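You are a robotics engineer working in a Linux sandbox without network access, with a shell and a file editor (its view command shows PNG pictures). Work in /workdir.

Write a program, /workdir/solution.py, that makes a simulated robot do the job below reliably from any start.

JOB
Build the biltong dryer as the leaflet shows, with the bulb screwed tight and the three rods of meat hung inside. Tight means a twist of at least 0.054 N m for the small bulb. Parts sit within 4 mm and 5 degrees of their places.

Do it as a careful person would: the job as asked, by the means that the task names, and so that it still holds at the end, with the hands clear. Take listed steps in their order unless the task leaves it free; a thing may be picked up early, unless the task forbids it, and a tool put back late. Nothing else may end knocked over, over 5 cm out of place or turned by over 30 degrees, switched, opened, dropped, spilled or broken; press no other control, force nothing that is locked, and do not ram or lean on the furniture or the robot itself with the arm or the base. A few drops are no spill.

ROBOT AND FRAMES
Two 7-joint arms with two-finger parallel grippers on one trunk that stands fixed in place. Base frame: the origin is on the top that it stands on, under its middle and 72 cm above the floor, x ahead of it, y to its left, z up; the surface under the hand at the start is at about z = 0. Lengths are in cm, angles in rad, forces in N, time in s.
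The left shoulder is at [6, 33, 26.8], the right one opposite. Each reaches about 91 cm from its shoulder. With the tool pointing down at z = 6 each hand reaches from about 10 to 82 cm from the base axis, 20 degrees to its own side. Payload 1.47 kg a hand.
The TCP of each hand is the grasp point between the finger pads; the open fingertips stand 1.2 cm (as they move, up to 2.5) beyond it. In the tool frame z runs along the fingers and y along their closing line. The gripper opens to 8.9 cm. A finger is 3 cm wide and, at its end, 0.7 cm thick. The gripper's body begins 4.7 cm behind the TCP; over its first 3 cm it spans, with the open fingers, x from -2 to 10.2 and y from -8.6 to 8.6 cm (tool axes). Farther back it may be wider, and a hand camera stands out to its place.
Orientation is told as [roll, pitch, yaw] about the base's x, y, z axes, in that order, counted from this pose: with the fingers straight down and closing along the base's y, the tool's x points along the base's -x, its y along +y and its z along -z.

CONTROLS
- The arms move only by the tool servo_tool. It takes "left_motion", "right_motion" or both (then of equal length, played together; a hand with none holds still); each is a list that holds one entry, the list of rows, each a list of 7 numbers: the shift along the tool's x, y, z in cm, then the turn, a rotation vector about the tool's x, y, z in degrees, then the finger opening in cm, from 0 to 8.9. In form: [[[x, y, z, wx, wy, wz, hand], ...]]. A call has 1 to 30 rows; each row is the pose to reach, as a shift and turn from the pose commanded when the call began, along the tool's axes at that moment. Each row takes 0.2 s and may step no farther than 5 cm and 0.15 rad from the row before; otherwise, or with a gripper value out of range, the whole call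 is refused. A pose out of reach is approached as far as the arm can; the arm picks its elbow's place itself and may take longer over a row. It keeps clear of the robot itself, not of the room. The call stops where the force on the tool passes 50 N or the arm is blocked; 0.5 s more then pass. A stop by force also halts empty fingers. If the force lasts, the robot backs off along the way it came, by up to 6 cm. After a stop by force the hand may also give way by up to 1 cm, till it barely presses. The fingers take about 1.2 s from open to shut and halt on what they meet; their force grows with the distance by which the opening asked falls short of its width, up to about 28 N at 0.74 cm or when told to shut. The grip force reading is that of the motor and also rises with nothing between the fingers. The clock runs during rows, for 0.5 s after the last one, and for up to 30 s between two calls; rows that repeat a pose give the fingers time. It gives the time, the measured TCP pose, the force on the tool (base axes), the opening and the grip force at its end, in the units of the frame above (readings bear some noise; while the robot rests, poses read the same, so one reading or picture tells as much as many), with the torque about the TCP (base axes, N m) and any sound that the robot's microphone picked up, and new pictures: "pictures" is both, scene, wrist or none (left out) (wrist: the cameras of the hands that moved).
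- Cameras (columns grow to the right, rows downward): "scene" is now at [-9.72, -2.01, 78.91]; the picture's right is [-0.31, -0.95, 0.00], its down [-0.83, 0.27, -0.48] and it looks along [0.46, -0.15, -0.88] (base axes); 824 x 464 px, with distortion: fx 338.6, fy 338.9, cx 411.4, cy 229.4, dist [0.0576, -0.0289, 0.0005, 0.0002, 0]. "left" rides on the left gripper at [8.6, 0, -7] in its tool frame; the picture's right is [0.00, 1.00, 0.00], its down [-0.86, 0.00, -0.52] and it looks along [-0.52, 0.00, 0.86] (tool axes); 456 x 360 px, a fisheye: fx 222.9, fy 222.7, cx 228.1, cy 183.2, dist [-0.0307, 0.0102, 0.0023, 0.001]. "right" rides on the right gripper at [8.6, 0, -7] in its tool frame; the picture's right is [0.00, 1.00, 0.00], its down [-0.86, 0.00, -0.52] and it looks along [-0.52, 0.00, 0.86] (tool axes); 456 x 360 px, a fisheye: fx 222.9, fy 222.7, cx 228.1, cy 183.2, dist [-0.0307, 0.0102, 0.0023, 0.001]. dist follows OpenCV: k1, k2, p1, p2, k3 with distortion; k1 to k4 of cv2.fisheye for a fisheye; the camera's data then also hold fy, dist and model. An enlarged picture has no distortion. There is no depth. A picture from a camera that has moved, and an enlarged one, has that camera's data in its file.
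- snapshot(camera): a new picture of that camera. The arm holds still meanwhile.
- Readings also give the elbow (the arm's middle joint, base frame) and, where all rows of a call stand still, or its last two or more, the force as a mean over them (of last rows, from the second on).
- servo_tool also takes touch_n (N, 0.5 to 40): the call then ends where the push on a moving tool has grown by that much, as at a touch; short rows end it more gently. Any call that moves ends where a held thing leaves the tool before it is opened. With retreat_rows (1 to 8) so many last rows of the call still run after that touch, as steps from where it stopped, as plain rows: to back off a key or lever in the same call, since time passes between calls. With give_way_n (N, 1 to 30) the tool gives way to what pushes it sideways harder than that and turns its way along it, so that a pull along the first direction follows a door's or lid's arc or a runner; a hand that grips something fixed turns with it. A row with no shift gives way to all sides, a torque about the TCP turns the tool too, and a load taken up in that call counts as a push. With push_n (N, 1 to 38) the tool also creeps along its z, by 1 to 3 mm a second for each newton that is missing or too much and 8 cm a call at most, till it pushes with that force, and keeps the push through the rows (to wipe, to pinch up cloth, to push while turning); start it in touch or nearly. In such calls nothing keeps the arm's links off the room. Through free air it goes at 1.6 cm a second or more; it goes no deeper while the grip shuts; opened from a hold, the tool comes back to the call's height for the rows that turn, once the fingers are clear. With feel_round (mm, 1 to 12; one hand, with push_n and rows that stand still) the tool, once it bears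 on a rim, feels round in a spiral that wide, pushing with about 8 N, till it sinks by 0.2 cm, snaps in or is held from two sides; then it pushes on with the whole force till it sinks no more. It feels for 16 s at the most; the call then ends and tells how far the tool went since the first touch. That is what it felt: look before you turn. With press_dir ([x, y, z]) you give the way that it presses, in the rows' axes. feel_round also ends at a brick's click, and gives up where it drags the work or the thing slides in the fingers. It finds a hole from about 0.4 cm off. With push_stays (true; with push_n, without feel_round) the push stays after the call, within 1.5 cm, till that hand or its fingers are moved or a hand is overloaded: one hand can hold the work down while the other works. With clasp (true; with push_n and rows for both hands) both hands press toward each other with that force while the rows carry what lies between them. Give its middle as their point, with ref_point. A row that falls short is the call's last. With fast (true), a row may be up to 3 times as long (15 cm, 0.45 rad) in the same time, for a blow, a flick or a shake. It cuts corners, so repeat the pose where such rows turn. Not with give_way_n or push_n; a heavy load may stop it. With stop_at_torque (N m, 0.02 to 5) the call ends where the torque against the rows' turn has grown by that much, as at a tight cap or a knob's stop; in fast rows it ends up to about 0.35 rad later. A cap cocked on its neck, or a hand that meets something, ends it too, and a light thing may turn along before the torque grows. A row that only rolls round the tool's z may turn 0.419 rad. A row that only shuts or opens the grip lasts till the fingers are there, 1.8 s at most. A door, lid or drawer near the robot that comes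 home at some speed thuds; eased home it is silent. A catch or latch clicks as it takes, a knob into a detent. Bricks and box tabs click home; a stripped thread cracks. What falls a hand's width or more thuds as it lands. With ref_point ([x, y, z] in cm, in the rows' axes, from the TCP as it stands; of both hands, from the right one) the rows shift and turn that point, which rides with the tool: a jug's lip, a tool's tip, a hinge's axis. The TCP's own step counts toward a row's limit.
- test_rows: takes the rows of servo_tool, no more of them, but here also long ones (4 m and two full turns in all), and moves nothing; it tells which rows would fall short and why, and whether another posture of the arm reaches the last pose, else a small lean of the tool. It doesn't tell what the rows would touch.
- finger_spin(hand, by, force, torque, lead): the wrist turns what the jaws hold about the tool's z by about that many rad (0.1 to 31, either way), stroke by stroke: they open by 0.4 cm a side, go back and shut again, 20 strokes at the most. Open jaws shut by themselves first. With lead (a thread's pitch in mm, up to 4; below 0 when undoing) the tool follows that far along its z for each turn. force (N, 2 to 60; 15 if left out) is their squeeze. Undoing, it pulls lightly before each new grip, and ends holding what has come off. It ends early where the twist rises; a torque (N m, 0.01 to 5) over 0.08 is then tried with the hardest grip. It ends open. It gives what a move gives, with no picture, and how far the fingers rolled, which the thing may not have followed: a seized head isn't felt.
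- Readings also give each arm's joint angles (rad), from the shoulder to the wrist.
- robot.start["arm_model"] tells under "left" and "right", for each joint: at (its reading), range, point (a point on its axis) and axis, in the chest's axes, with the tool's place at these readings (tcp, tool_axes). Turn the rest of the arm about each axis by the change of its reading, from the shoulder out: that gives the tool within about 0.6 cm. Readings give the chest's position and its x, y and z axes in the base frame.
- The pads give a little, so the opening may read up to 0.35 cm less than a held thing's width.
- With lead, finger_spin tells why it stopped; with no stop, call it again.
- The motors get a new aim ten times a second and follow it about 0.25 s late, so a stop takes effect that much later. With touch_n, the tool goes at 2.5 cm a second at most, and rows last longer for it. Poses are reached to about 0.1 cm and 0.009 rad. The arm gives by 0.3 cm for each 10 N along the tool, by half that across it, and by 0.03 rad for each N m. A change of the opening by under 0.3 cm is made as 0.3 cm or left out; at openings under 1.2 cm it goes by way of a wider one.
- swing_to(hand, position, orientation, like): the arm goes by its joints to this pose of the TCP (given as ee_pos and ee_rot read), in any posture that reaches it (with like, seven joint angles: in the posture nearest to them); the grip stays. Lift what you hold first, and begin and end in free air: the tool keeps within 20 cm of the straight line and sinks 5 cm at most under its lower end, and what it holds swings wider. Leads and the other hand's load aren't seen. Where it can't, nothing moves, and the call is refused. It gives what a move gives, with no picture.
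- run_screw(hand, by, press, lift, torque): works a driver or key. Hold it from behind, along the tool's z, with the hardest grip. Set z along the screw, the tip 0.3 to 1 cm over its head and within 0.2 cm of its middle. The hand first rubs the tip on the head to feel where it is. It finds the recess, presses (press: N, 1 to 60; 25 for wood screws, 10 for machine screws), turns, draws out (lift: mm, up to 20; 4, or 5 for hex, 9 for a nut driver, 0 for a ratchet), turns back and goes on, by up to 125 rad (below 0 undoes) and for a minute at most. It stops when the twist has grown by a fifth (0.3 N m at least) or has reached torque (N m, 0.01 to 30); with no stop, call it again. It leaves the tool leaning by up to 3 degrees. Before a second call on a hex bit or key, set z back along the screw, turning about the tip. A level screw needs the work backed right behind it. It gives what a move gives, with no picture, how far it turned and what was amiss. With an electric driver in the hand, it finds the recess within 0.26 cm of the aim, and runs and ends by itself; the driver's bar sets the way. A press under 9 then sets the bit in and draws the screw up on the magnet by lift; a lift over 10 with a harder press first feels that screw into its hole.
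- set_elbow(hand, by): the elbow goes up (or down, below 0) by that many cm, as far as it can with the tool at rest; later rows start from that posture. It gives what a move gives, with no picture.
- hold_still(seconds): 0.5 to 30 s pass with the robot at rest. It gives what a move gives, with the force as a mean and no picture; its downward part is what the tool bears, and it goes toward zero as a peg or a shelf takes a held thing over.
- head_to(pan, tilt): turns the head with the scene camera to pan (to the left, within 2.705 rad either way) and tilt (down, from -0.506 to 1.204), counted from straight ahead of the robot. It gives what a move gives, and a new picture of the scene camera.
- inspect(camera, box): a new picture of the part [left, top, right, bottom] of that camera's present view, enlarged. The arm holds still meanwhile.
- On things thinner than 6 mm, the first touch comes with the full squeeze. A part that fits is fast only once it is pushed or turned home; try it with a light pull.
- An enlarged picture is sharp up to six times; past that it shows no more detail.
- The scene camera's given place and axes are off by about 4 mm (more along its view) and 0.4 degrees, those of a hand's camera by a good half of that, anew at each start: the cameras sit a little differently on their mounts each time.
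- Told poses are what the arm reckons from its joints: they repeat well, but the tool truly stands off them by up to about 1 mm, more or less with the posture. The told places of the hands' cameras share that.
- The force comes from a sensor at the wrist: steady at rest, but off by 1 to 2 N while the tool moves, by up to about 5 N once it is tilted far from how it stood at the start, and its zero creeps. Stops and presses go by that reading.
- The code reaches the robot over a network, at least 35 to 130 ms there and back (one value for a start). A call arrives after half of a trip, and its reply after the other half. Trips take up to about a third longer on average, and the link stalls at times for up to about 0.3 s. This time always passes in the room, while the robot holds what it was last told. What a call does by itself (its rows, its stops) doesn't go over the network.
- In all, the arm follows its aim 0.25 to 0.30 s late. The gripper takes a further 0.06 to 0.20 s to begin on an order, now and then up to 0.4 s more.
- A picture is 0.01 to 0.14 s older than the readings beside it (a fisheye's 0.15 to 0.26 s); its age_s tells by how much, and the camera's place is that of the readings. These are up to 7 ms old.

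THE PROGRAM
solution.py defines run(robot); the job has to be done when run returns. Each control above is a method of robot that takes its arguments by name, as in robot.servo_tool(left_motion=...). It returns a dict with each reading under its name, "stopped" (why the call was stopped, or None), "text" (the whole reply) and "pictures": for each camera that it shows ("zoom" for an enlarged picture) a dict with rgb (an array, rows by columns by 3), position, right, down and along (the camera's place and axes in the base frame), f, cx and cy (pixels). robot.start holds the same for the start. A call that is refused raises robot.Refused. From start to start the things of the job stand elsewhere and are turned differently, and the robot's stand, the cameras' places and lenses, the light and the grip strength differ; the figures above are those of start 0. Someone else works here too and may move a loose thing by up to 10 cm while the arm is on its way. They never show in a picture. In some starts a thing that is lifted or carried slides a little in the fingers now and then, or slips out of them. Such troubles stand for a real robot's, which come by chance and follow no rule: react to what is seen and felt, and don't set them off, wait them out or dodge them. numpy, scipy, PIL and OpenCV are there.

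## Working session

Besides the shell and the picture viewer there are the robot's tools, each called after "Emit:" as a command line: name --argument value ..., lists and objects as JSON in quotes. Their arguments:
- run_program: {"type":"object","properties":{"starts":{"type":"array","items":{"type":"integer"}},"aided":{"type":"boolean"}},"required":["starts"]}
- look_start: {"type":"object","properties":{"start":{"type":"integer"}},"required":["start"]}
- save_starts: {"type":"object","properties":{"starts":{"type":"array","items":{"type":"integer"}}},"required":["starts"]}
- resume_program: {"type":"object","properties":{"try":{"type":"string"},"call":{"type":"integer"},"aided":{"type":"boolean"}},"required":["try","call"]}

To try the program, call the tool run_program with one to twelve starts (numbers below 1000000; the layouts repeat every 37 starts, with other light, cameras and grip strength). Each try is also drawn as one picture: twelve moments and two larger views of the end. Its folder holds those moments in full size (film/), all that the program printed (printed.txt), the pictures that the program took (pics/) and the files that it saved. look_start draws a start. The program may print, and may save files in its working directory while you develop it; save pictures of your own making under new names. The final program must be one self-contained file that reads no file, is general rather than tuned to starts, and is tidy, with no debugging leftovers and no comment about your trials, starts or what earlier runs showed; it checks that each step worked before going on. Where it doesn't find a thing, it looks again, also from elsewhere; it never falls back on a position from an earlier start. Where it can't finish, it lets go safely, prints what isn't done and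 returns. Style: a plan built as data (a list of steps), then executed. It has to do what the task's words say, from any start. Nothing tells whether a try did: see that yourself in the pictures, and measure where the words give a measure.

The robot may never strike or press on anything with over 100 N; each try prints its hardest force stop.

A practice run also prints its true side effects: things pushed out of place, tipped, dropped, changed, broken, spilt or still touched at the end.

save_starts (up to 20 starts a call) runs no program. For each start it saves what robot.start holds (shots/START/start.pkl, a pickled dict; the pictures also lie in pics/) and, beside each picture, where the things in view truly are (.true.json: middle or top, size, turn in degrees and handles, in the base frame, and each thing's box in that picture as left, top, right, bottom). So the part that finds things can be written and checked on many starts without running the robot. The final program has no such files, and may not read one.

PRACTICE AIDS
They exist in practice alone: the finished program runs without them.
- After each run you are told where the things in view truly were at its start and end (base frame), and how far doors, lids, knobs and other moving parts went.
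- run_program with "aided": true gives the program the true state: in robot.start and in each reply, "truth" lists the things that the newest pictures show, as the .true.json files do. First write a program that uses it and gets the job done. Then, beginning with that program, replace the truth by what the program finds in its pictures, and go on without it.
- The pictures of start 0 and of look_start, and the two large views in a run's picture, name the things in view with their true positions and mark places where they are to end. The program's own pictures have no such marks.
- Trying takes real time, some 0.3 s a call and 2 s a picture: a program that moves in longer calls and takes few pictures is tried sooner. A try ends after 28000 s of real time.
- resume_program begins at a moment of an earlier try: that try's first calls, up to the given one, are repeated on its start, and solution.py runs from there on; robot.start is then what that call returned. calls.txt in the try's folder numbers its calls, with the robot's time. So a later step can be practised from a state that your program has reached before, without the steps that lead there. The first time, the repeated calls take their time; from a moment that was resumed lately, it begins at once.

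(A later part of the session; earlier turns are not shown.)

```bash
cd /workdir && for s in 4 12; do awk '/== step 11/,0' runs/021_start$s/log.txt | cut -c1-200 | head -32; echo; done; awk '/== step 11/,0' runs/021_start14/log.txt | cut -c1-200 | head -40
```

```text
== step 11 put on the lid calls 367 cpu 97
  take right (34.34 -56.86 4.53 y133.9 t0.6) put (31.05 -13.29 18.96 y-152.3 t0.0)
   examine lid 0.91 0.62 0.91 (34.35 -56.90 0.57 y-76.1 t0.6) -> (34.17 -56.87 0.78 y-76.0 t0.1) 162
   examine lid 0.92 (34.17 -56.87 0.78 y-76.0 t0.1) -> (34.16 -56.86 0.78 y-76.0 t0.2) 164
   near 0.94
   gripped 662.3 [34.28, -56.88, 4.78] F [0.6, 0.5, -0.3] T [-0.05, 0.2, 0.09] w 5.52  
   examine lid 0.82 (34.16 -56.86 0.78 y-76.0 t0.2) -> (34.27 -56.74 0.80 y-76.1 t0.2) 165
   base 0.60 (30.98 -13.22 -0.11 y-2.2 t0.0)
   sight (30.94 -13.19 -0.11 y-2.2 t0.0) held 0.88 [-0.12  -0.     0.105  0.002 -0.     0.002] ['0.93', '0.81', '0.98'] ['(31.43 -1.86 0.88 y87.3 t0.0)', '(30.52 -24.63 0.88 y-92.0 t0.0)'] 166
   stop 673.4 [31.1, -13.15, 19.09] F [1.0, -0.3, -2.7] T [0.03, 0.11, 0.06] w 5.52 ommanded pose now lies on the row's line, as far along as the tool got 
   lowered to 0.03 (0, 0)
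   base 0.15 (30.90 -13.23 -0.05 y-2.5 t0.0)
   base 0.21 (33.30 -15.15 -0.06 y-7.3 t0.0)
   examine lid 0.88 0.88 (30.97 -13.23 14.99 y-2.4 t0.0) -> (31.02 -13.22 14.98 y-2.3 t0.1) 171
   placed [ 0.052  0.008 -0.01   0.001  0.     0.001]
== step 12 set the fan in the collar calls 389 cpu 105
  take left (18.08 13.52 3.57 y164.9 t12.5) put (31.02 -13.22 20.29 y147.8 t14.9)
   examine fan 0.95 0.95 0.69 (18.21 13.44 0.13 y0.0 t2.5) -> (18.01 13.40 0.02 y0.0 t0.2) 172
   examine fan 0.94 (18.01 13.40 0.02 y0.0 t0.2) -> (17.99 13.42 0.00 y0.0 t0.1) 174
   near 0.98
   gripped 704.4 [17.94, 13.4, 3.49] F [0.3, -0.4, -0.1] T [0.08, 0.04, 0.0] w 5.6  
   examine fan 0.60 (17.99 13.42 0.00 y0.0 t0.1) -> (18.42 13.44 0.00 y0.0 t0.6) 175
   base 0.25 (30.85 -12.87 -0.14 y-2.2 t0.0)
   base 0.23 (30.84 -13.30 -0.10 y-2.0 t0.0)
set the fan in the collar: the base was not where it had been
   stop 736.0 [17.95, 13.39, 3.58] F [0.3, -0.1, 0.2] T [0.04, 0.04, 0.01] w 5.56 ommanded pose now lies on the row's line, as far along as the tool got 
   stop 737.2 [17.95, 13.38, 3.58] F [0.2, -0.5, -0.1] T [0.07, 0.06, 0.0] w 5.56 ommanded pose now lies on the row's line, as far along as the tool got 
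   cand base 0.19 0.23 (41.39 -16.06 0.01 y163.8 t0.0)
   cand base 0.17 0.22 (24.53 -11.44 0.03 y172.8 t0.0)
   cand base 0.16 0.24 (39.45 -15.57 0.01 y169.4 t0.0)
   visit not possible right (40.06 -63.94 31.55 y-134.2 t2.9)
   visit not possible right (30.51 -68.19 32.04 y180.0 t11.5)

== step 11 put on the lid calls 346 cpu 93
  take right (15.23 -53.69 4.52 y66.7 t0.1) put (26.18 -8.40 19.16 y179.5 t0.0)
   examine lid 0.88 0.54 0.88 (15.22 -53.68 0.57 y66.7 t0.1) -> (15.14 -53.66 0.86 y66.8 t0.2) 154
   examine lid 0.90 (15.14 -53.66 0.86 y66.8 t0.2) -> (15.14 -53.68 0.83 y66.8 t0.2) 156
   near 0.92
   gripped 626.9 [15.1, -53.73, 4.82] F [0.3, 0.0, 0.3] T [0.04, 0.02, 0.0] w 5.52  
   examine lid 0.79 (15.14 -53.68 0.83 y66.8 t0.2) -> (15.16 -53.71 0.82 y66.7 t0.1) 157
   base 0.71 (26.09 -8.37 0.12 y-0.5 t2.6)
   sight (26.08 -8.37 0.12 y-0.5 t4.6) held 0.87 [ 0.056  0.008 -0.023 -0.002 -0.002  0.002] ['0.85', '0.82', '0.93'] ['(26.24 3.13 1.15 y89.5 t4.6)', '(26.04 -19.94 1.13 y-90.5 t4.6)'] 158
   stop 641.1 [26.16, -8.35, 19.11] F [0.3, 0.0, -2.8] T [0.02, 0.03, -0.02] w 5.52 ommanded pose now lies on the row's line, as far along as the tool got 
   lowered to -0.05 (0, 0)
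   base 0.61 (26.15 -8.50 0.10 y-0.4 t4.6)
   examine lid 0.82 0.85 (26.26 -8.55 15.20 y179.8 t0.0) -> (26.17 -8.36 15.18 y-180.0 t0.1) 163
   placed [ 0.09  -0.197 -0.027  0.    -0.001  0.004]
== step 12 set the fan in the collar calls 370 cpu 99
  take left (16.24 21.49 4.04 y135.7 t23.2) put (26.17 -8.36 20.66 y134.6 t29.8)
   examine fan 0.68 0.63 0.62 (16.65 21.31 0.47 y0.0 t7.1) -> (16.51 21.48 0.37 y0.0 t8.3) 164
   examine fan 0.74 (16.51 21.48 0.37 y0.0 t8.3) -> (16.68 21.42 0.42 y0.1 t9.1) 166
   near 0.76
   gripped 668.3 [16.14, 21.59, 4.0] F [0.9, 0.1, -0.7] T [0.07, 0.18, 0.0] w 5.6  
   examine fan 0.85 (16.68 21.42 0.42 y0.1 t9.1) -> (16.68 21.47 0.50 y0.2 t10.1) 167
   base 0.49 (25.84 -8.55 0.12 y-0.1 t7.9)
   base 0.39 (26.05 -8.47 0.10 y-0.6 t7.9)
set the fan in the collar: the base was not where it had been
   cand base 0.15 0.25 (33.99 -9.92 -0.05 y150.2 t0.0)
   cand base 0.13 0.24 (36.80 -9.94 0.02 y153.3 t0.1)
   cand base 0.12 0.23 (31.13 -10.39 -0.01 y159.8 t0.0)
   visit not possible right (35.27 -59.25 31.76 y-134.2 t2.9)
   visit not possible right (25.72 -63.50 32.25 y180.0 t11.5)
   cand base 0.23 0.16 (25.47 -66.55 0.00 y62.1 t0.0)
   cand base 0.22 0.17 (28.60 -66.67 -0.01 y66.7 t0.0)
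   cand base 0.21 0.16 (32.04 -67.29 0.00 y58.5 t0.0)

== step 11 put on the lid calls 365 cpu 97
  take right (33.10 -34.62 4.64 y-178.2 t2.6) put (31.20 6.44 19.32 y-165.0 t0.0)
   examine lid 0.95 0.70 0.95 (33.27 -34.57 0.69 y-13.2 t2.6) -> (33.20 -34.60 0.54 y-13.2 t2.4) 162
   examine lid 0.82 (33.20 -34.60 0.54 y-13.2 t2.4) -> (33.19 -34.58 0.57 y-13.2 t2.4) 164
   near 0.80
   gripped 622.5 [32.98, -34.64, 4.54] F [-0.8, -0.1, 0.4] T [-0.21, 0.0, -0.11] w 5.38  
   examine lid 0.80 (33.19 -34.58 0.57 y-13.2 t2.4) -> (33.16 -34.58 0.63 y-13.1 t2.5) 165
   base 0.60 (31.17 6.51 0.27 y0.2 t5.9)
   sight (31.16 6.55 0.26 y0.0 t10.2) held 0.84 [ 0.028  0.039 -0.11   0.006  0.     0.002] ['0.75', '0.83', '0.92'] ['(31.15 17.87 1.20 y90.2 t10.2)', '(31.18 -4.71 1.30 y-89.8 t10.2)'] 166
   lowered to -0.23 (0, 0)
   base 0.49 (30.46 6.80 0.26 y0.0 t10.2)
   base 0.47 (30.45 6.64 0.25 y0.1 t10.2)
   examine lid 0.42 0.88 (30.48 6.67 15.35 y0.1 t0.0) -> (31.31 6.47 15.05 y-0.1 t0.2) 171
   placed [ 0.828 -0.202 -0.302 -0.002  0.003 -0.004]
put on the lid: the lid does not sit in its place
  take right (31.32 6.48 19.01 y-60.1 t0.2) put (30.48 6.67 19.31 y-59.9 t0.0)
   examine lid 0.89 0.33 0.37 (31.31 6.47 15.05 y-0.1 t0.2) -> (31.33 6.52 15.12 y-0.1 t0.3) 172
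   examine lid 0.76 (31.33 6.52 15.12 y-0.1 t0.3) -> (31.30 6.49 15.03 y0.0 t0.4) 174
   near 0.83
   gripped 652.7 [31.35, 6.53, 19.01] F [-0.6, 0.0, 0.3] T [0.03, -0.1, 0.04] w 5.5  
   examine lid 0.78 (31.30 6.49 15.03 y0.0 t0.4) -> (31.34 6.51 15.08 y-0.1 t0.4) 175
   base 0.30 (30.95 6.06 0.26 y-0.2 t17.6)
   base 0.40 (31.08 8.93 0.23 y-0.2 t17.6)
put on the lid: the base was not where it had been
```

```bash
cd /workdir && awk '/== step 2/,0' runs/021_start6/log.txt | grep -v -E '^(right_|left |chest|head|heard|stopped)' | cut -c1-170 | head -64; echo; grep -B7 -A8 'pane was not' runs/021_start14/log.txt | cut -c1-170; echo;  grep -B5 -A8 'dish was not' runs/021_start12/log.txt | cut -c1-170
```

```text
== step 2 set the left dish in its pocket calls 117 cpu 55
  take left (24.54 24.18 4.01 y-0.8 t1.7) put (26.05 -9.00 4.47 y-179.9 t0.0)
   examine dish 0.87 0.71 0.79 (24.50 26.95 0.62 y-0.8 t1.7) -> (24.39 26.64 0.79 y-1.0 t0.4) 47
   examine dish 0.89 (24.39 26.64 0.79 y-1.0 t0.4) -> (24.40 26.65 0.78 y-1.0 t0.2) 49
   near 0.96
   gripped 312.0 [24.41, 23.93, 4.32] F [0.1, 0.3, 2.2] T [0.17, -0.06, 0.04] w 0.32  
   examine dish 0.81 (24.40 26.65 0.78 y-1.0 t0.2) -> (24.41 26.43 0.80 y-1.3 t0.8) 50
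   stop 316.7 [29.52, 9.33, 16.1] F [0.1, -0.2, -0.1] T [0.02, 0.02, 0.01] w 0.0 e held thing left the tool; the commanded pose is now the measured one 
SLIP dish (26.82 9.42 12.65 y88.2 t0.1)  [-0.108, -0.592, -0.646, 2.068, -0.049, 1.768, 0.981]
set the left dish in its pocket: the dish slipped from the fingers
   cand dish 0.06 0.33 (29.80 12.69 0.62 y75.9 t8.5)
   no reach: ['row 25, 26 (row 25: the arm is stretched; short by 1.6 cm and 0.087 rad; another posture of the arm reaches the last pose)']
   no reach: ['row 26, 27 (row 26: the arm is stretched; short by 1.3 cm and 0.105 rad; another posture of the arm reaches the last pose)']
   visit not possible left (27.40 -23.29 24.90 y105.5 t8.6)
   visit not possible right (35.19 -69.26 31.67 y-134.2 t2.9)
   visit not possible right (25.64 -73.50 32.17 y180.0 t11.5)
   cand dish 0.40 0.57 (5.02 18.72 -0.13 y71.3 t1.1)
   cand dish 0.14 0.43 (-1.58 65.80 0.11 y95.3 t6.0)
   cand dish 0.12 0.46 (13.31 72.28 0.46 y87.8 t6.5)
  take left (7.60 17.92 3.63 y71.3 t13.8) put (26.05 -9.00 4.79 y-179.9 t14.9)
   examine dish 0.69 0.73 0.61 (5.02 18.72 -0.13 y71.3 t1.1) -> (5.30 18.50 0.03 y70.5 t1.4) 78
   examine dish 0.73 (5.30 18.50 0.03 y70.5 t1.4) -> (5.29 18.45 0.09 y70.3 t0.9) 80
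   near 0.76
   gripped 454.2 [7.8, 17.5, 3.94] F [-0.9, -1.1, 1.7] T [0.24, -0.08, -0.03] w 0.32  
   examine dish 0.78 (5.29 18.45 0.09 y70.3 t0.9) -> (5.42 18.39 0.06 y70.9 t0.7) 81
   base 0.83 (26.12 -18.46 -0.00 y0.1 t0.1)
   sight (26.13 -18.48 0.00 y0.1 t0.1) held 0.71 [ 0.207 -0.027  0.651  0.007 -0.042  0.002] ['0.55', '0.81', '0.77'] [] 82
   stop 467.0 [26.09, -9.07, 5.4] F [-0.1, 0.1, 0.9] T [-0.09, -0.05, 0.01] w 0.32 ommanded pose now lies on the row's line, as far along as the tool got 
   lowered to -0.03 (0, 0)
   base 0.88 (26.15 -18.47 -0.02 y0.1 t0.1)
   examine dish 0.84 0.84 (26.13 -11.67 0.97 y-179.9 t0.1) -> (26.22 -11.70 1.01 y-179.3 t0.1) 87
   placed [-0.083  0.031  0.036  0.001 -0.003  0.011]
== step 3 set the right dish in its pocket calls 228 cpu 67
  take left (20.12 26.84 3.92 y89.0 t25.4) put (21.75 -25.27 4.74 y90.1 t14.9)
   examine dish 0.19 0.24 0.23 (24.49 27.46 0.17 y-0.9 t10.6) -> (25.20 26.20 0.08 y1.2 t1.3) 88
   failed 476.8 [20.29, 23.49, 11.18] F [-1.9, -0.9, 0.4] T [0.1, -0.22, -0.11] w 2.59  
set the right dish in its pocket: the dish was not where it had been
   cand dish 0.17 0.33 (28.05 15.52 0.53 y161.1 t4.0)
   cand dish 0.07 0.33 (30.08 13.64 0.55 y89.3 t5.1)
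  take left (23.73 16.77 3.86 y71.1 t4.0) put (21.75 -25.27 4.42 y90.1 t0.1)
   examine dish 0.30 0.29 0.34 (28.05 15.52 0.53 y-18.9 t4.0) -> (28.13 15.47 0.58 y-20.9 t1.7) 96
   examine dish 0.36 (28.13 15.47 0.58 y-20.9 t1.7) -> (28.09 15.40 0.63 y-21.3 t2.3) 98
   near 0.35
   failed 517.4 [23.85, 17.07, 6.94] F [-0.1, -0.3, 0.4] T [0.05, -0.02, -0.01] w 2.57  ['left hand out of reach, approached as far as the arm can']
set the right dish in its pocket: the dish was not where it had been
   cand dish 0.15 0.36 (28.14 15.92 0.52 y165.2 t9.9)
   cand dish 0.06 0.29 (29.91 12.54 0.19 y76.5 t3.7)
  take left (23.57 16.57 3.68 y75.2 t9.9) put (21.75 -25.27 4.42 y90.1 t0.1)
   examine dish 0.31 0.32 0.32 (28.14 15.92 0.52 y-14.8 t9.9) -> (27.91 15.55 -0.04 y-15.4 t0.3) 105
   examine dish 0.42 (27.91 15.55 -0.04 y-15.4 t0.3) -> (27.89 15.55 -0.03 y-15.2 t0.2) 107
   near 0.42
   failed 562.0 [23.62, 16.72, 3.92] F [-0.6, 0.5, 1.1] T [0.0, 0.04, -0.01] w 2.59 ommanded pose now lies on the row's line, as far along as the tool got 
set the right dish in its pocket: the dish was not where it had been
   cand dish 0.05 0.39 (30.07 13.61 0.77 y90.3 t3.3)
   no reach: ['row 25, 26 (row 25: the arm is stretched; short by 1.6 cm and 0.105 rad; another posture of the arm reaches the last pose)']
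   no reach: ['row 26, 27 (row 26: the arm is stretched; short by 1.3 cm and 0.105 rad; another posture of the arm reaches the last pose)']
   visit not possible left (27.47 -23.25 24.86 y105.5 t8.6)
   visit not possible right (35.27 -69.22 31.63 y-134.2 t2.9)
   visit not possible right (25.72 -73.47 32.12 y180.0 t11.5)
   cand dish 0.13 0.49 (-1.80 65.88 0.13 y96.1 t5.7)
   cand dish 0.13 0.47 (13.37 72.24 0.39 y86.9 t3.4)
   cand dish 0.12 0.40 (16.18 68.43 -0.03 y90.9 t8.9)
   no reach: ['row 10, 11 (row 10: joint 1, 2 at its end (1 is at the shoulder); short by 1.8 cm and 0.0 rad; another posture of the arm reaches the last pose)']
   no reach: ['row 10, 11 (row 10: joint 1, 2 at its end (1 is at the shoulder); short by 1.8 cm and 0.0 rad; another posture of the arm reaches the last pose)']

== step 6 slide the far pane down its grooves calls 202 cpu 64
  take left (40.24 43.82 13.72 y90.2 t0.2) put (36.79 6.53 15.55 y90.1 t0.0)
   examine rack 0.66 (39.20 43.79 -0.05 y0.2 t0.2) -> (39.32 43.80 -0.07 y0.2 t0.2) 89
   examine pane 0.75 (40.33 43.81 0.62 y0.2 t0.2) -> (40.35 43.99 0.65 y0.3 t0.9) 88
   examine pane 0.54 (40.35 43.99 0.65 y0.3 t0.9) -> (40.26 43.99 0.65 y0.4 t1.2) 91
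   near 0.26
   failed 372.7 [40.55, 43.93, 18.21] F [0.4, 0.0, 0.1] T [-0.02, 0.06, 0.01] w 2.85  
slide the far pane down its grooves: the pane was not where it had been
   cand rack 0.42 0.58 (39.27 43.85 -0.01 y0.1 t0.0)
   cand rack 0.23 0.44 (45.59 43.89 0.04 y-179.9 t0.0)
   cand rack 0.20 0.39 (35.13 43.85 0.01 y0.2 t0.0)
  take left (40.40 43.95 13.79 y90.3 t0.9) put (36.79 6.53 15.55 y90.1 t0.0)
   examine rack 0.54 (39.27 43.85 -0.01 y0.1 t0.0) -> (39.26 43.77 -0.04 y0.2 t0.0) 99
   examine pane 0.71 (40.19 43.96 0.69 y0.4 t1.0) -> (40.24 43.88 0.62 y0.2 t0.9) 98
   examine pane 0.67 (40.24 43.88 0.62 y0.2 t0.9) -> (40.20 43.95 0.58 y0.3 t0.9) 101
   near 0.87

   placed [ 0.065 -0.047  0.015 -0.     0.    -0.001]
== step 3 set the right dish in its pocket calls 120 cpu 54
  take left (27.59 30.65 3.79 y89.2 t2.5) put (30.47 -15.33 4.48 y89.6 t0.1)
   examine dish 0.07 0.07 0.06 (23.14 30.85 0.41 y-0.8 t2.5) -> (23.60 30.65 0.45 y-1.7 t2.2) 50
   failed 294.0 [27.83, 30.34, 11.77] F [0.2, -0.2, 0.5] T [0.05, 0.03, -0.03] w 2.6  
set the right dish in its pocket: the dish was not where it had been
   cand dish 0.44 0.50 (27.00 45.51 0.34 y85.6 t4.5)
  take left (29.77 45.56 3.74 y-94.4 t4.5) put (26.04 -17.99 4.48 y179.6 t0.1)
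   examine dish 0.43 0.37 0.40 (27.00 45.51 0.34 y85.6 t4.5) -> (26.96 45.47 0.39 y85.3 t5.3) 58
   examine dish 0.74 (26.96 45.47 0.39 y85.3 t5.3) -> (26.92 45.47 0.45 y85.1 t5.4) 60
   near 0.72
   gripped 328.6 [29.72, 45.56, 3.91] F [0.0, -0.1, 1.1] T [0.07, 0.1, -0.02] w 0.28  
   examine dish 0.74 (26.92 45.47 0.45 y85.1 t5.4) -> (27.09 45.52 0.47 y85.1 t5.1) 61
   base 0.86 (26.07 -8.42 0.04 y-0.4 t0.1)
```

```bash
cd /workdir && wc -l src/*.py && cat src/00_head.py src/10_poses.py src/20_shapes.py src/25_gripper.py
```

```text
   21 src/00_head.py
   80 src/10_poses.py
  132 src/20_shapes.py
   54 src/25_gripper.py
  161 src/27_kit.py
  270 src/30_seeing.py
  146 src/40_hand.py
   82 src/45_kinds.py
  172 src/50_bench.py
   73 src/55_plan.py
  334 src/60_build.py
   13 src/90_run.py
 1538 total
"""Builds the biltong dryer. Lengths are in cm, angles in rad, forces in N."""
import copy
import functools
import itertools
import math
from dataclasses import dataclass

import cv2
import numpy as np
from scipy import ndimage
from scipy.spatial import ConvexHull
from scipy.spatial.transform import Rotation

PI = math.pi
ROW_TURN = 0.14
OPEN = 8.9
PIXEL_ORIGIN = 0.25
FAINT_EDGE = 3.0
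CLEAR_EDGE = 14.0


# ---------------------------------------------------------------- poses

def make_pose(position=(0, 0, 0), rotation=None):
    pose = np.eye(4)
    pose[:3, 3] = position
    if rotation is not None:
        pose[:3, :3] = rotation
    return pose


def shift(x=0.0, y=0.0, z=0.0):
    return make_pose((x, y, z))


def turn(x=0.0, y=0.0, z=0.0):
    return make_pose(rotation=Rotation.from_rotvec((x, y, z)).as_matrix())


def inverse(pose):
    return make_pose(-pose[:3, :3].T @ pose[:3, 3], pose[:3, :3].T)


def apply(pose, points):
    return np.asarray(points, float) @ pose[:3, :3].T + pose[:3, 3]


def rotvec(pose):
    return Rotation.from_matrix(pose[:3, :3]).as_rotvec()


def nudged(pose, change):
    """The pose shifted by change[:3] and turned by change[3:], in its own axes."""
    return pose @ shift(*change[:3]) @ turn(*change[3:])


def difference(start, end):
    """The change that nudges start into end."""
    relative = inverse(start) @ end
    return np.r_[relative[:3, 3], rotvec(relative)]


def heading(pose):
    return math.atan2(pose[1, 0] - pose[0, 1], pose[0, 0] + pose[1, 1])


def tilt(pose):
    return math.acos(np.clip(pose[2, 2], -1, 1))


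def upright(pose):
    return shift(*pose[:3, 3]) @ turn(z=heading(pose))


def wrap(angle):
    return (angle + PI) % (2 * PI) - PI


def unit(vectors):
    vectors = np.asarray(vectors, float)
    return vectors / np.maximum(np.linalg.norm(vectors, axis=-1, keepdims=True), 1e-9)


def distance(a, b):
    return float(np.linalg.norm(a[:3, 3] - b[:3, 3]))


DOWN = make_pose(rotation=np.diag([-1.0, 1.0, -1.0]))


def tool_pose(position, yaw=0.0, lean=0.0):
    """Fingers down, turned by yaw, then leant about the closing line (above 0 the camera's side rises)."""
    return shift(*position) @ turn(z=yaw) @ turn(y=lean) @ DOWN


def straight(start, end, step):
    """Poses along the straight way from start to end, at most step cm apart."""
    change = difference(start, end)
    count = max(1, math.ceil(max(np.linalg.norm(change[:3]) / step, np.linalg.norm(change[3:]) / ROW_TURN)))
    return [nudged(start, change * (k + 1) / count) for k in range(count)]


# ---------------------------------------------------------------- shapes

SIDEWAYS, INWARD, AWAY = (1, 0), (-1, 1), (-1, 0.15)
WOOD, GREY, BLUE = (-0.5, -0.06), (-0.1, 0.06), (0.0, 0.4)


class Solid:
    """A convex lump, for hiding edges and for keeping clear."""

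    def __init__(self, corners, glass=False):
        self.glass = glass
        hull = ConvexHull(np.asarray(corners, float))
        self.planes = np.unique(hull.equations.round(5), axis=0)
        self.corners = hull.points[hull.vertices]
        self.facets = hull.points[hull.simplices]
        self.middle = (hull.min_bound + hull.max_bound) / 2
        self.radius = float(np.linalg.norm(hull.points - self.middle, axis=1).max())

    def gap(self, points):
        return (points @ self.planes[:, :3].T + self.planes[:, 3]).max(axis=-1)

    def hides(self, points, eye):
        at_points = points @ self.planes[:, :3].T + self.planes[:, 3] + 0.02
        at_eye = self.planes[:, :3] @ eye + self.planes[:, 3] + 0.02
        slope = at_eye - at_points
        crossing = -at_points / np.where(np.abs(slope) < 1e-9, 1e-9, slope)
        enters = np.where(slope < 0, crossing, 0).max(axis=1)
        leaves = np.where(slope >= 0, crossing, 1).min(axis=1)
        return (np.maximum(enters, 0) < np.minimum(leaves, 1)) & (at_eye.max() > 0)

    def skin(self, spacing=1.0):
        points = []
        for a, b, c in self.facets:
            count = math.ceil(max(map(np.linalg.norm, (b - a, c - a, c - b))) / (0.6 * spacing))
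            steps = np.array([(i, j) for i in range(count + 1) for j in range(count + 1 - i)]) / count
            points.append(a + steps @ np.array([b - a, c - a]))
        points = np.vstack([self.corners] + points)
        return points[np.unique((points / spacing).round(), axis=0, return_index=True)[1]]


def rectangle(half_x, half_y, z, x=0.0, y=0.0, corner=0.0):
    """The corners of a level rectangle, anticlockwise, rounded off if asked."""
    points = []
    for quarter, (side_x, side_y) in enumerate(((1, 1), (-1, 1), (-1, -1), (1, -1))):
        for angle in (quarter + np.linspace(0, 1, 4 if corner else 1)) * PI / 2:
            points.append((x + side_x * (half_x - corner) + corner * math.cos(angle),
                           y + side_y * (half_y - corner) + corner * math.sin(angle), z))
    return points


def circle(radius, z, count=24):
    return [(radius * math.cos(a), radius * math.sin(a), z) for a in np.arange(count) * 2 * PI / count]


def block(half_x, half_y, low, high, x=0.0, y=0.0, glass=False):
    return Solid(rectangle(half_x, half_y, low, x, y) + rectangle(half_x, half_y, high, x, y), glass)


class Shape:
    """A part's edges in short pieces, its round surfaces and its solids, in the part's own axes."""

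    def __init__(self, piece=0.8):
        self.piece = piece
        self.pieces = np.zeros((0, 9))
        self.cones = []
        self.solids = []
        self.patches = []

    def cut(self, start, end):
        count = max(1, round(np.linalg.norm(np.subtract(end, start)) / self.piece))
        half = np.subtract(end, start) / count / 2
        return np.array([np.r_[start + half * (2 * k + 1), half] for k in range(count)])

    def line(self, start, end, facing=(0, 0, 0)):
        """An edge; with facing, it shows only from that side."""
        self.pieces = np.vstack([self.pieces, [np.r_[row, unit(facing)] for row in self.cut(start, end)]])

    def loop(self, points, facing=None):
        """A closed edge; facing is (outward, upward) for a level, anticlockwise one."""
        for start, end in zip(points, points[1:] + points[:1]):
            outward = unit(np.cross(np.subtract(end, start), (0, 0, 1)))
            self.line(start, end, facing[0] * outward + (0, 0, facing[1]) if facing else (0, 0, 0))

    def ring(self, radius, z, facing=None):
        self.loop(circle(radius * 1.008, z, 24 if radius > 1 else 12), facing)

    def box(self, half_x, half_y, low, high, x=0.0, y=0.0):
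        lower, upper = rectangle(half_x, half_y, low, x, y), rectangle(half_x, half_y, high, x, y)
        self.loop(lower, SIDEWAYS)
        self.loop(upper)
        for start, end in zip(lower, upper):
            self.line(start, end)
        self.solids.append(Solid(lower + upper))

    def lathe(self, *profile, frame=np.eye(4)):
        """A convex round body about the frame's z, from (radius, z) pairs."""
        self.cones += [(frame, *pair) for pair in zip(profile, profile[1:])]
        self.solids.append(Solid(apply(frame, [point for radius, z in profile for point in circle(radius, z, 20)])))

    def paint(self, tint, points):
        """Points of the upper side whose colour lies in that range from warm to cool."""
        self.patches += [(tint, point) for point in points]

    def include(self, other, pose):
        pieces = (other.pieces.reshape(-1, 3) @ pose[:3, :3].T).reshape(-1, 9)
        self.pieces = np.vstack([self.pieces, pieces + np.r_[pose[:3, 3], np.zeros(6)]])
        self.cones += [(pose @ frame, *ends) for frame, *ends in other.cones]
        self.patches += [(tint, apply(pose, point)) for tint, point in other.patches]
        self.solids += [Solid(apply(pose, solid.corners), solid.glass) for solid in other.solids]

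    def edges(self, eye):
        """Middles and half spans of the pieces and outlines that face an eye."""
        facing = self.pieces[:, 6:]
        shows = ((unit(eye - self.pieces[:, :3]) * facing).sum(axis=1) > 0.12) | ~facing.any(axis=1)
        found = [self.pieces[shows, :6]]
        for frame, (r0, z0), (r1, z1) in self.cones:
            x, y, z = apply(inverse(frame), eye)
            cosine = (r0 + (r1 - r0) * (z - z0) / (z1 - z0)) / max(math.hypot(x, y), 1e-6)
            for side in (-1, 1) if abs(cosine) < 1 else ():
                spoke = frame @ turn(z=math.atan2(y, x) + side * math.acos(cosine))
                found.append(self.cut(*apply(spoke, [(r0, 0, z0), (r1, 0, z1)])))
        found = np.vstack(found)
        return found[:, :3], found[:, 3:]

    def skin(self):
        return np.vstack([solid.skin() for solid in self.solids])

    def corners(self):
        return np.vstack([solid.corners for solid in self.solids])

def prism(half_x, outline):
    """A solid from an outline in y and z."""
    return Solid([(x, y, z) for x in (-half_x, half_x) for y, z in outline])


def finger_reach(opening):
    """How far the fingertips stand beyond the TCP."""
    return math.sqrt(5.5 ** 2 - (opening / 2 - 0.9) ** 2) - 3.0


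@functools.cache
def gripper_solids(opening):
    """The two pads, then the rest of the hand, in the tool's axes."""
    pad, tip = opening / 2, finger_reach(opening)
    solids = [prism(1.55, [(side * (pad + y), tip + z) for y, z in ((0, 0), (0.7, 0), (0.8, -3.8), (0, -3.8))])
              for side in (-1, 1)]
    for side in (-1, 1):
        rib = ((0.7, -0.6), (1.2, -1.3), (1.8, -3.7), (3.3, -5.8), (0.7, -5.8))
        elbow = ((pad + 0.5, tip - 4.2), (pad + 3.3, tip - 5.8), (pad + 4.1, tip - 7.6), (4.0, -10.0), (1.5, -7.6))
        solids += [prism(0.8, [(side * (pad + y), tip + z) for y, z in rib]), prism(1.5, [(side * y, z) for y, z in elbow])]
    solids.append(Solid(rectangle(2.2, 3.5, -4.7) + rectangle(2.6, 5.5, -8) + rectangle(3.8, 5.5, -15, corner=2)))
    solids.append(block(1.15, 1.5, -11.9, -8.1, x=-4.55))
    solids.append(block(1.6, 1.6, -9.6, -5.6, x=9.0))
    solids.append(block(3.5, 1.6, -13, -9, x=6.5))
    solids.append(Solid(circle(5, -15, 12) + circle(5.5, -28, 12)))
    return solids


@functools.cache
def gripper_skin(opening):
    solids = gripper_solids(opening)
    return np.vstack([solid.skin(0.5) for solid in solids[:3] + solids[4:5]] + [solid.skin(1.2) for solid in solids[3:]])


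def clearance(points, poses, obstacles, enough=3.0):
    """The least gap between points that ride through the poses and the obstacles, up to enough."""
    least = enough
    for pose in poses:
        moved = apply(pose, points)
        low, high = moved.min(axis=0), moved.max(axis=0)
        for place, solid, bounds in obstacles:
            if (bounds[0] - least < high).all() and (bounds[1] + least > low).all():
                near = moved[((moved > bounds[0] - least) & (moved < bounds[1] + least)).all(axis=1)]
                if len(near):
                    least = min(least, solid.gap(apply(place, near)).min())
        if least < 0:
            break
    return least


def as_obstacles(placed):
    corners = [apply(pose, solid.corners) for pose, solid in placed]
    return [(inverse(pose), solid, (points.min(axis=0), points.max(axis=0))) for (pose, solid), points in zip(placed, corners)]
```

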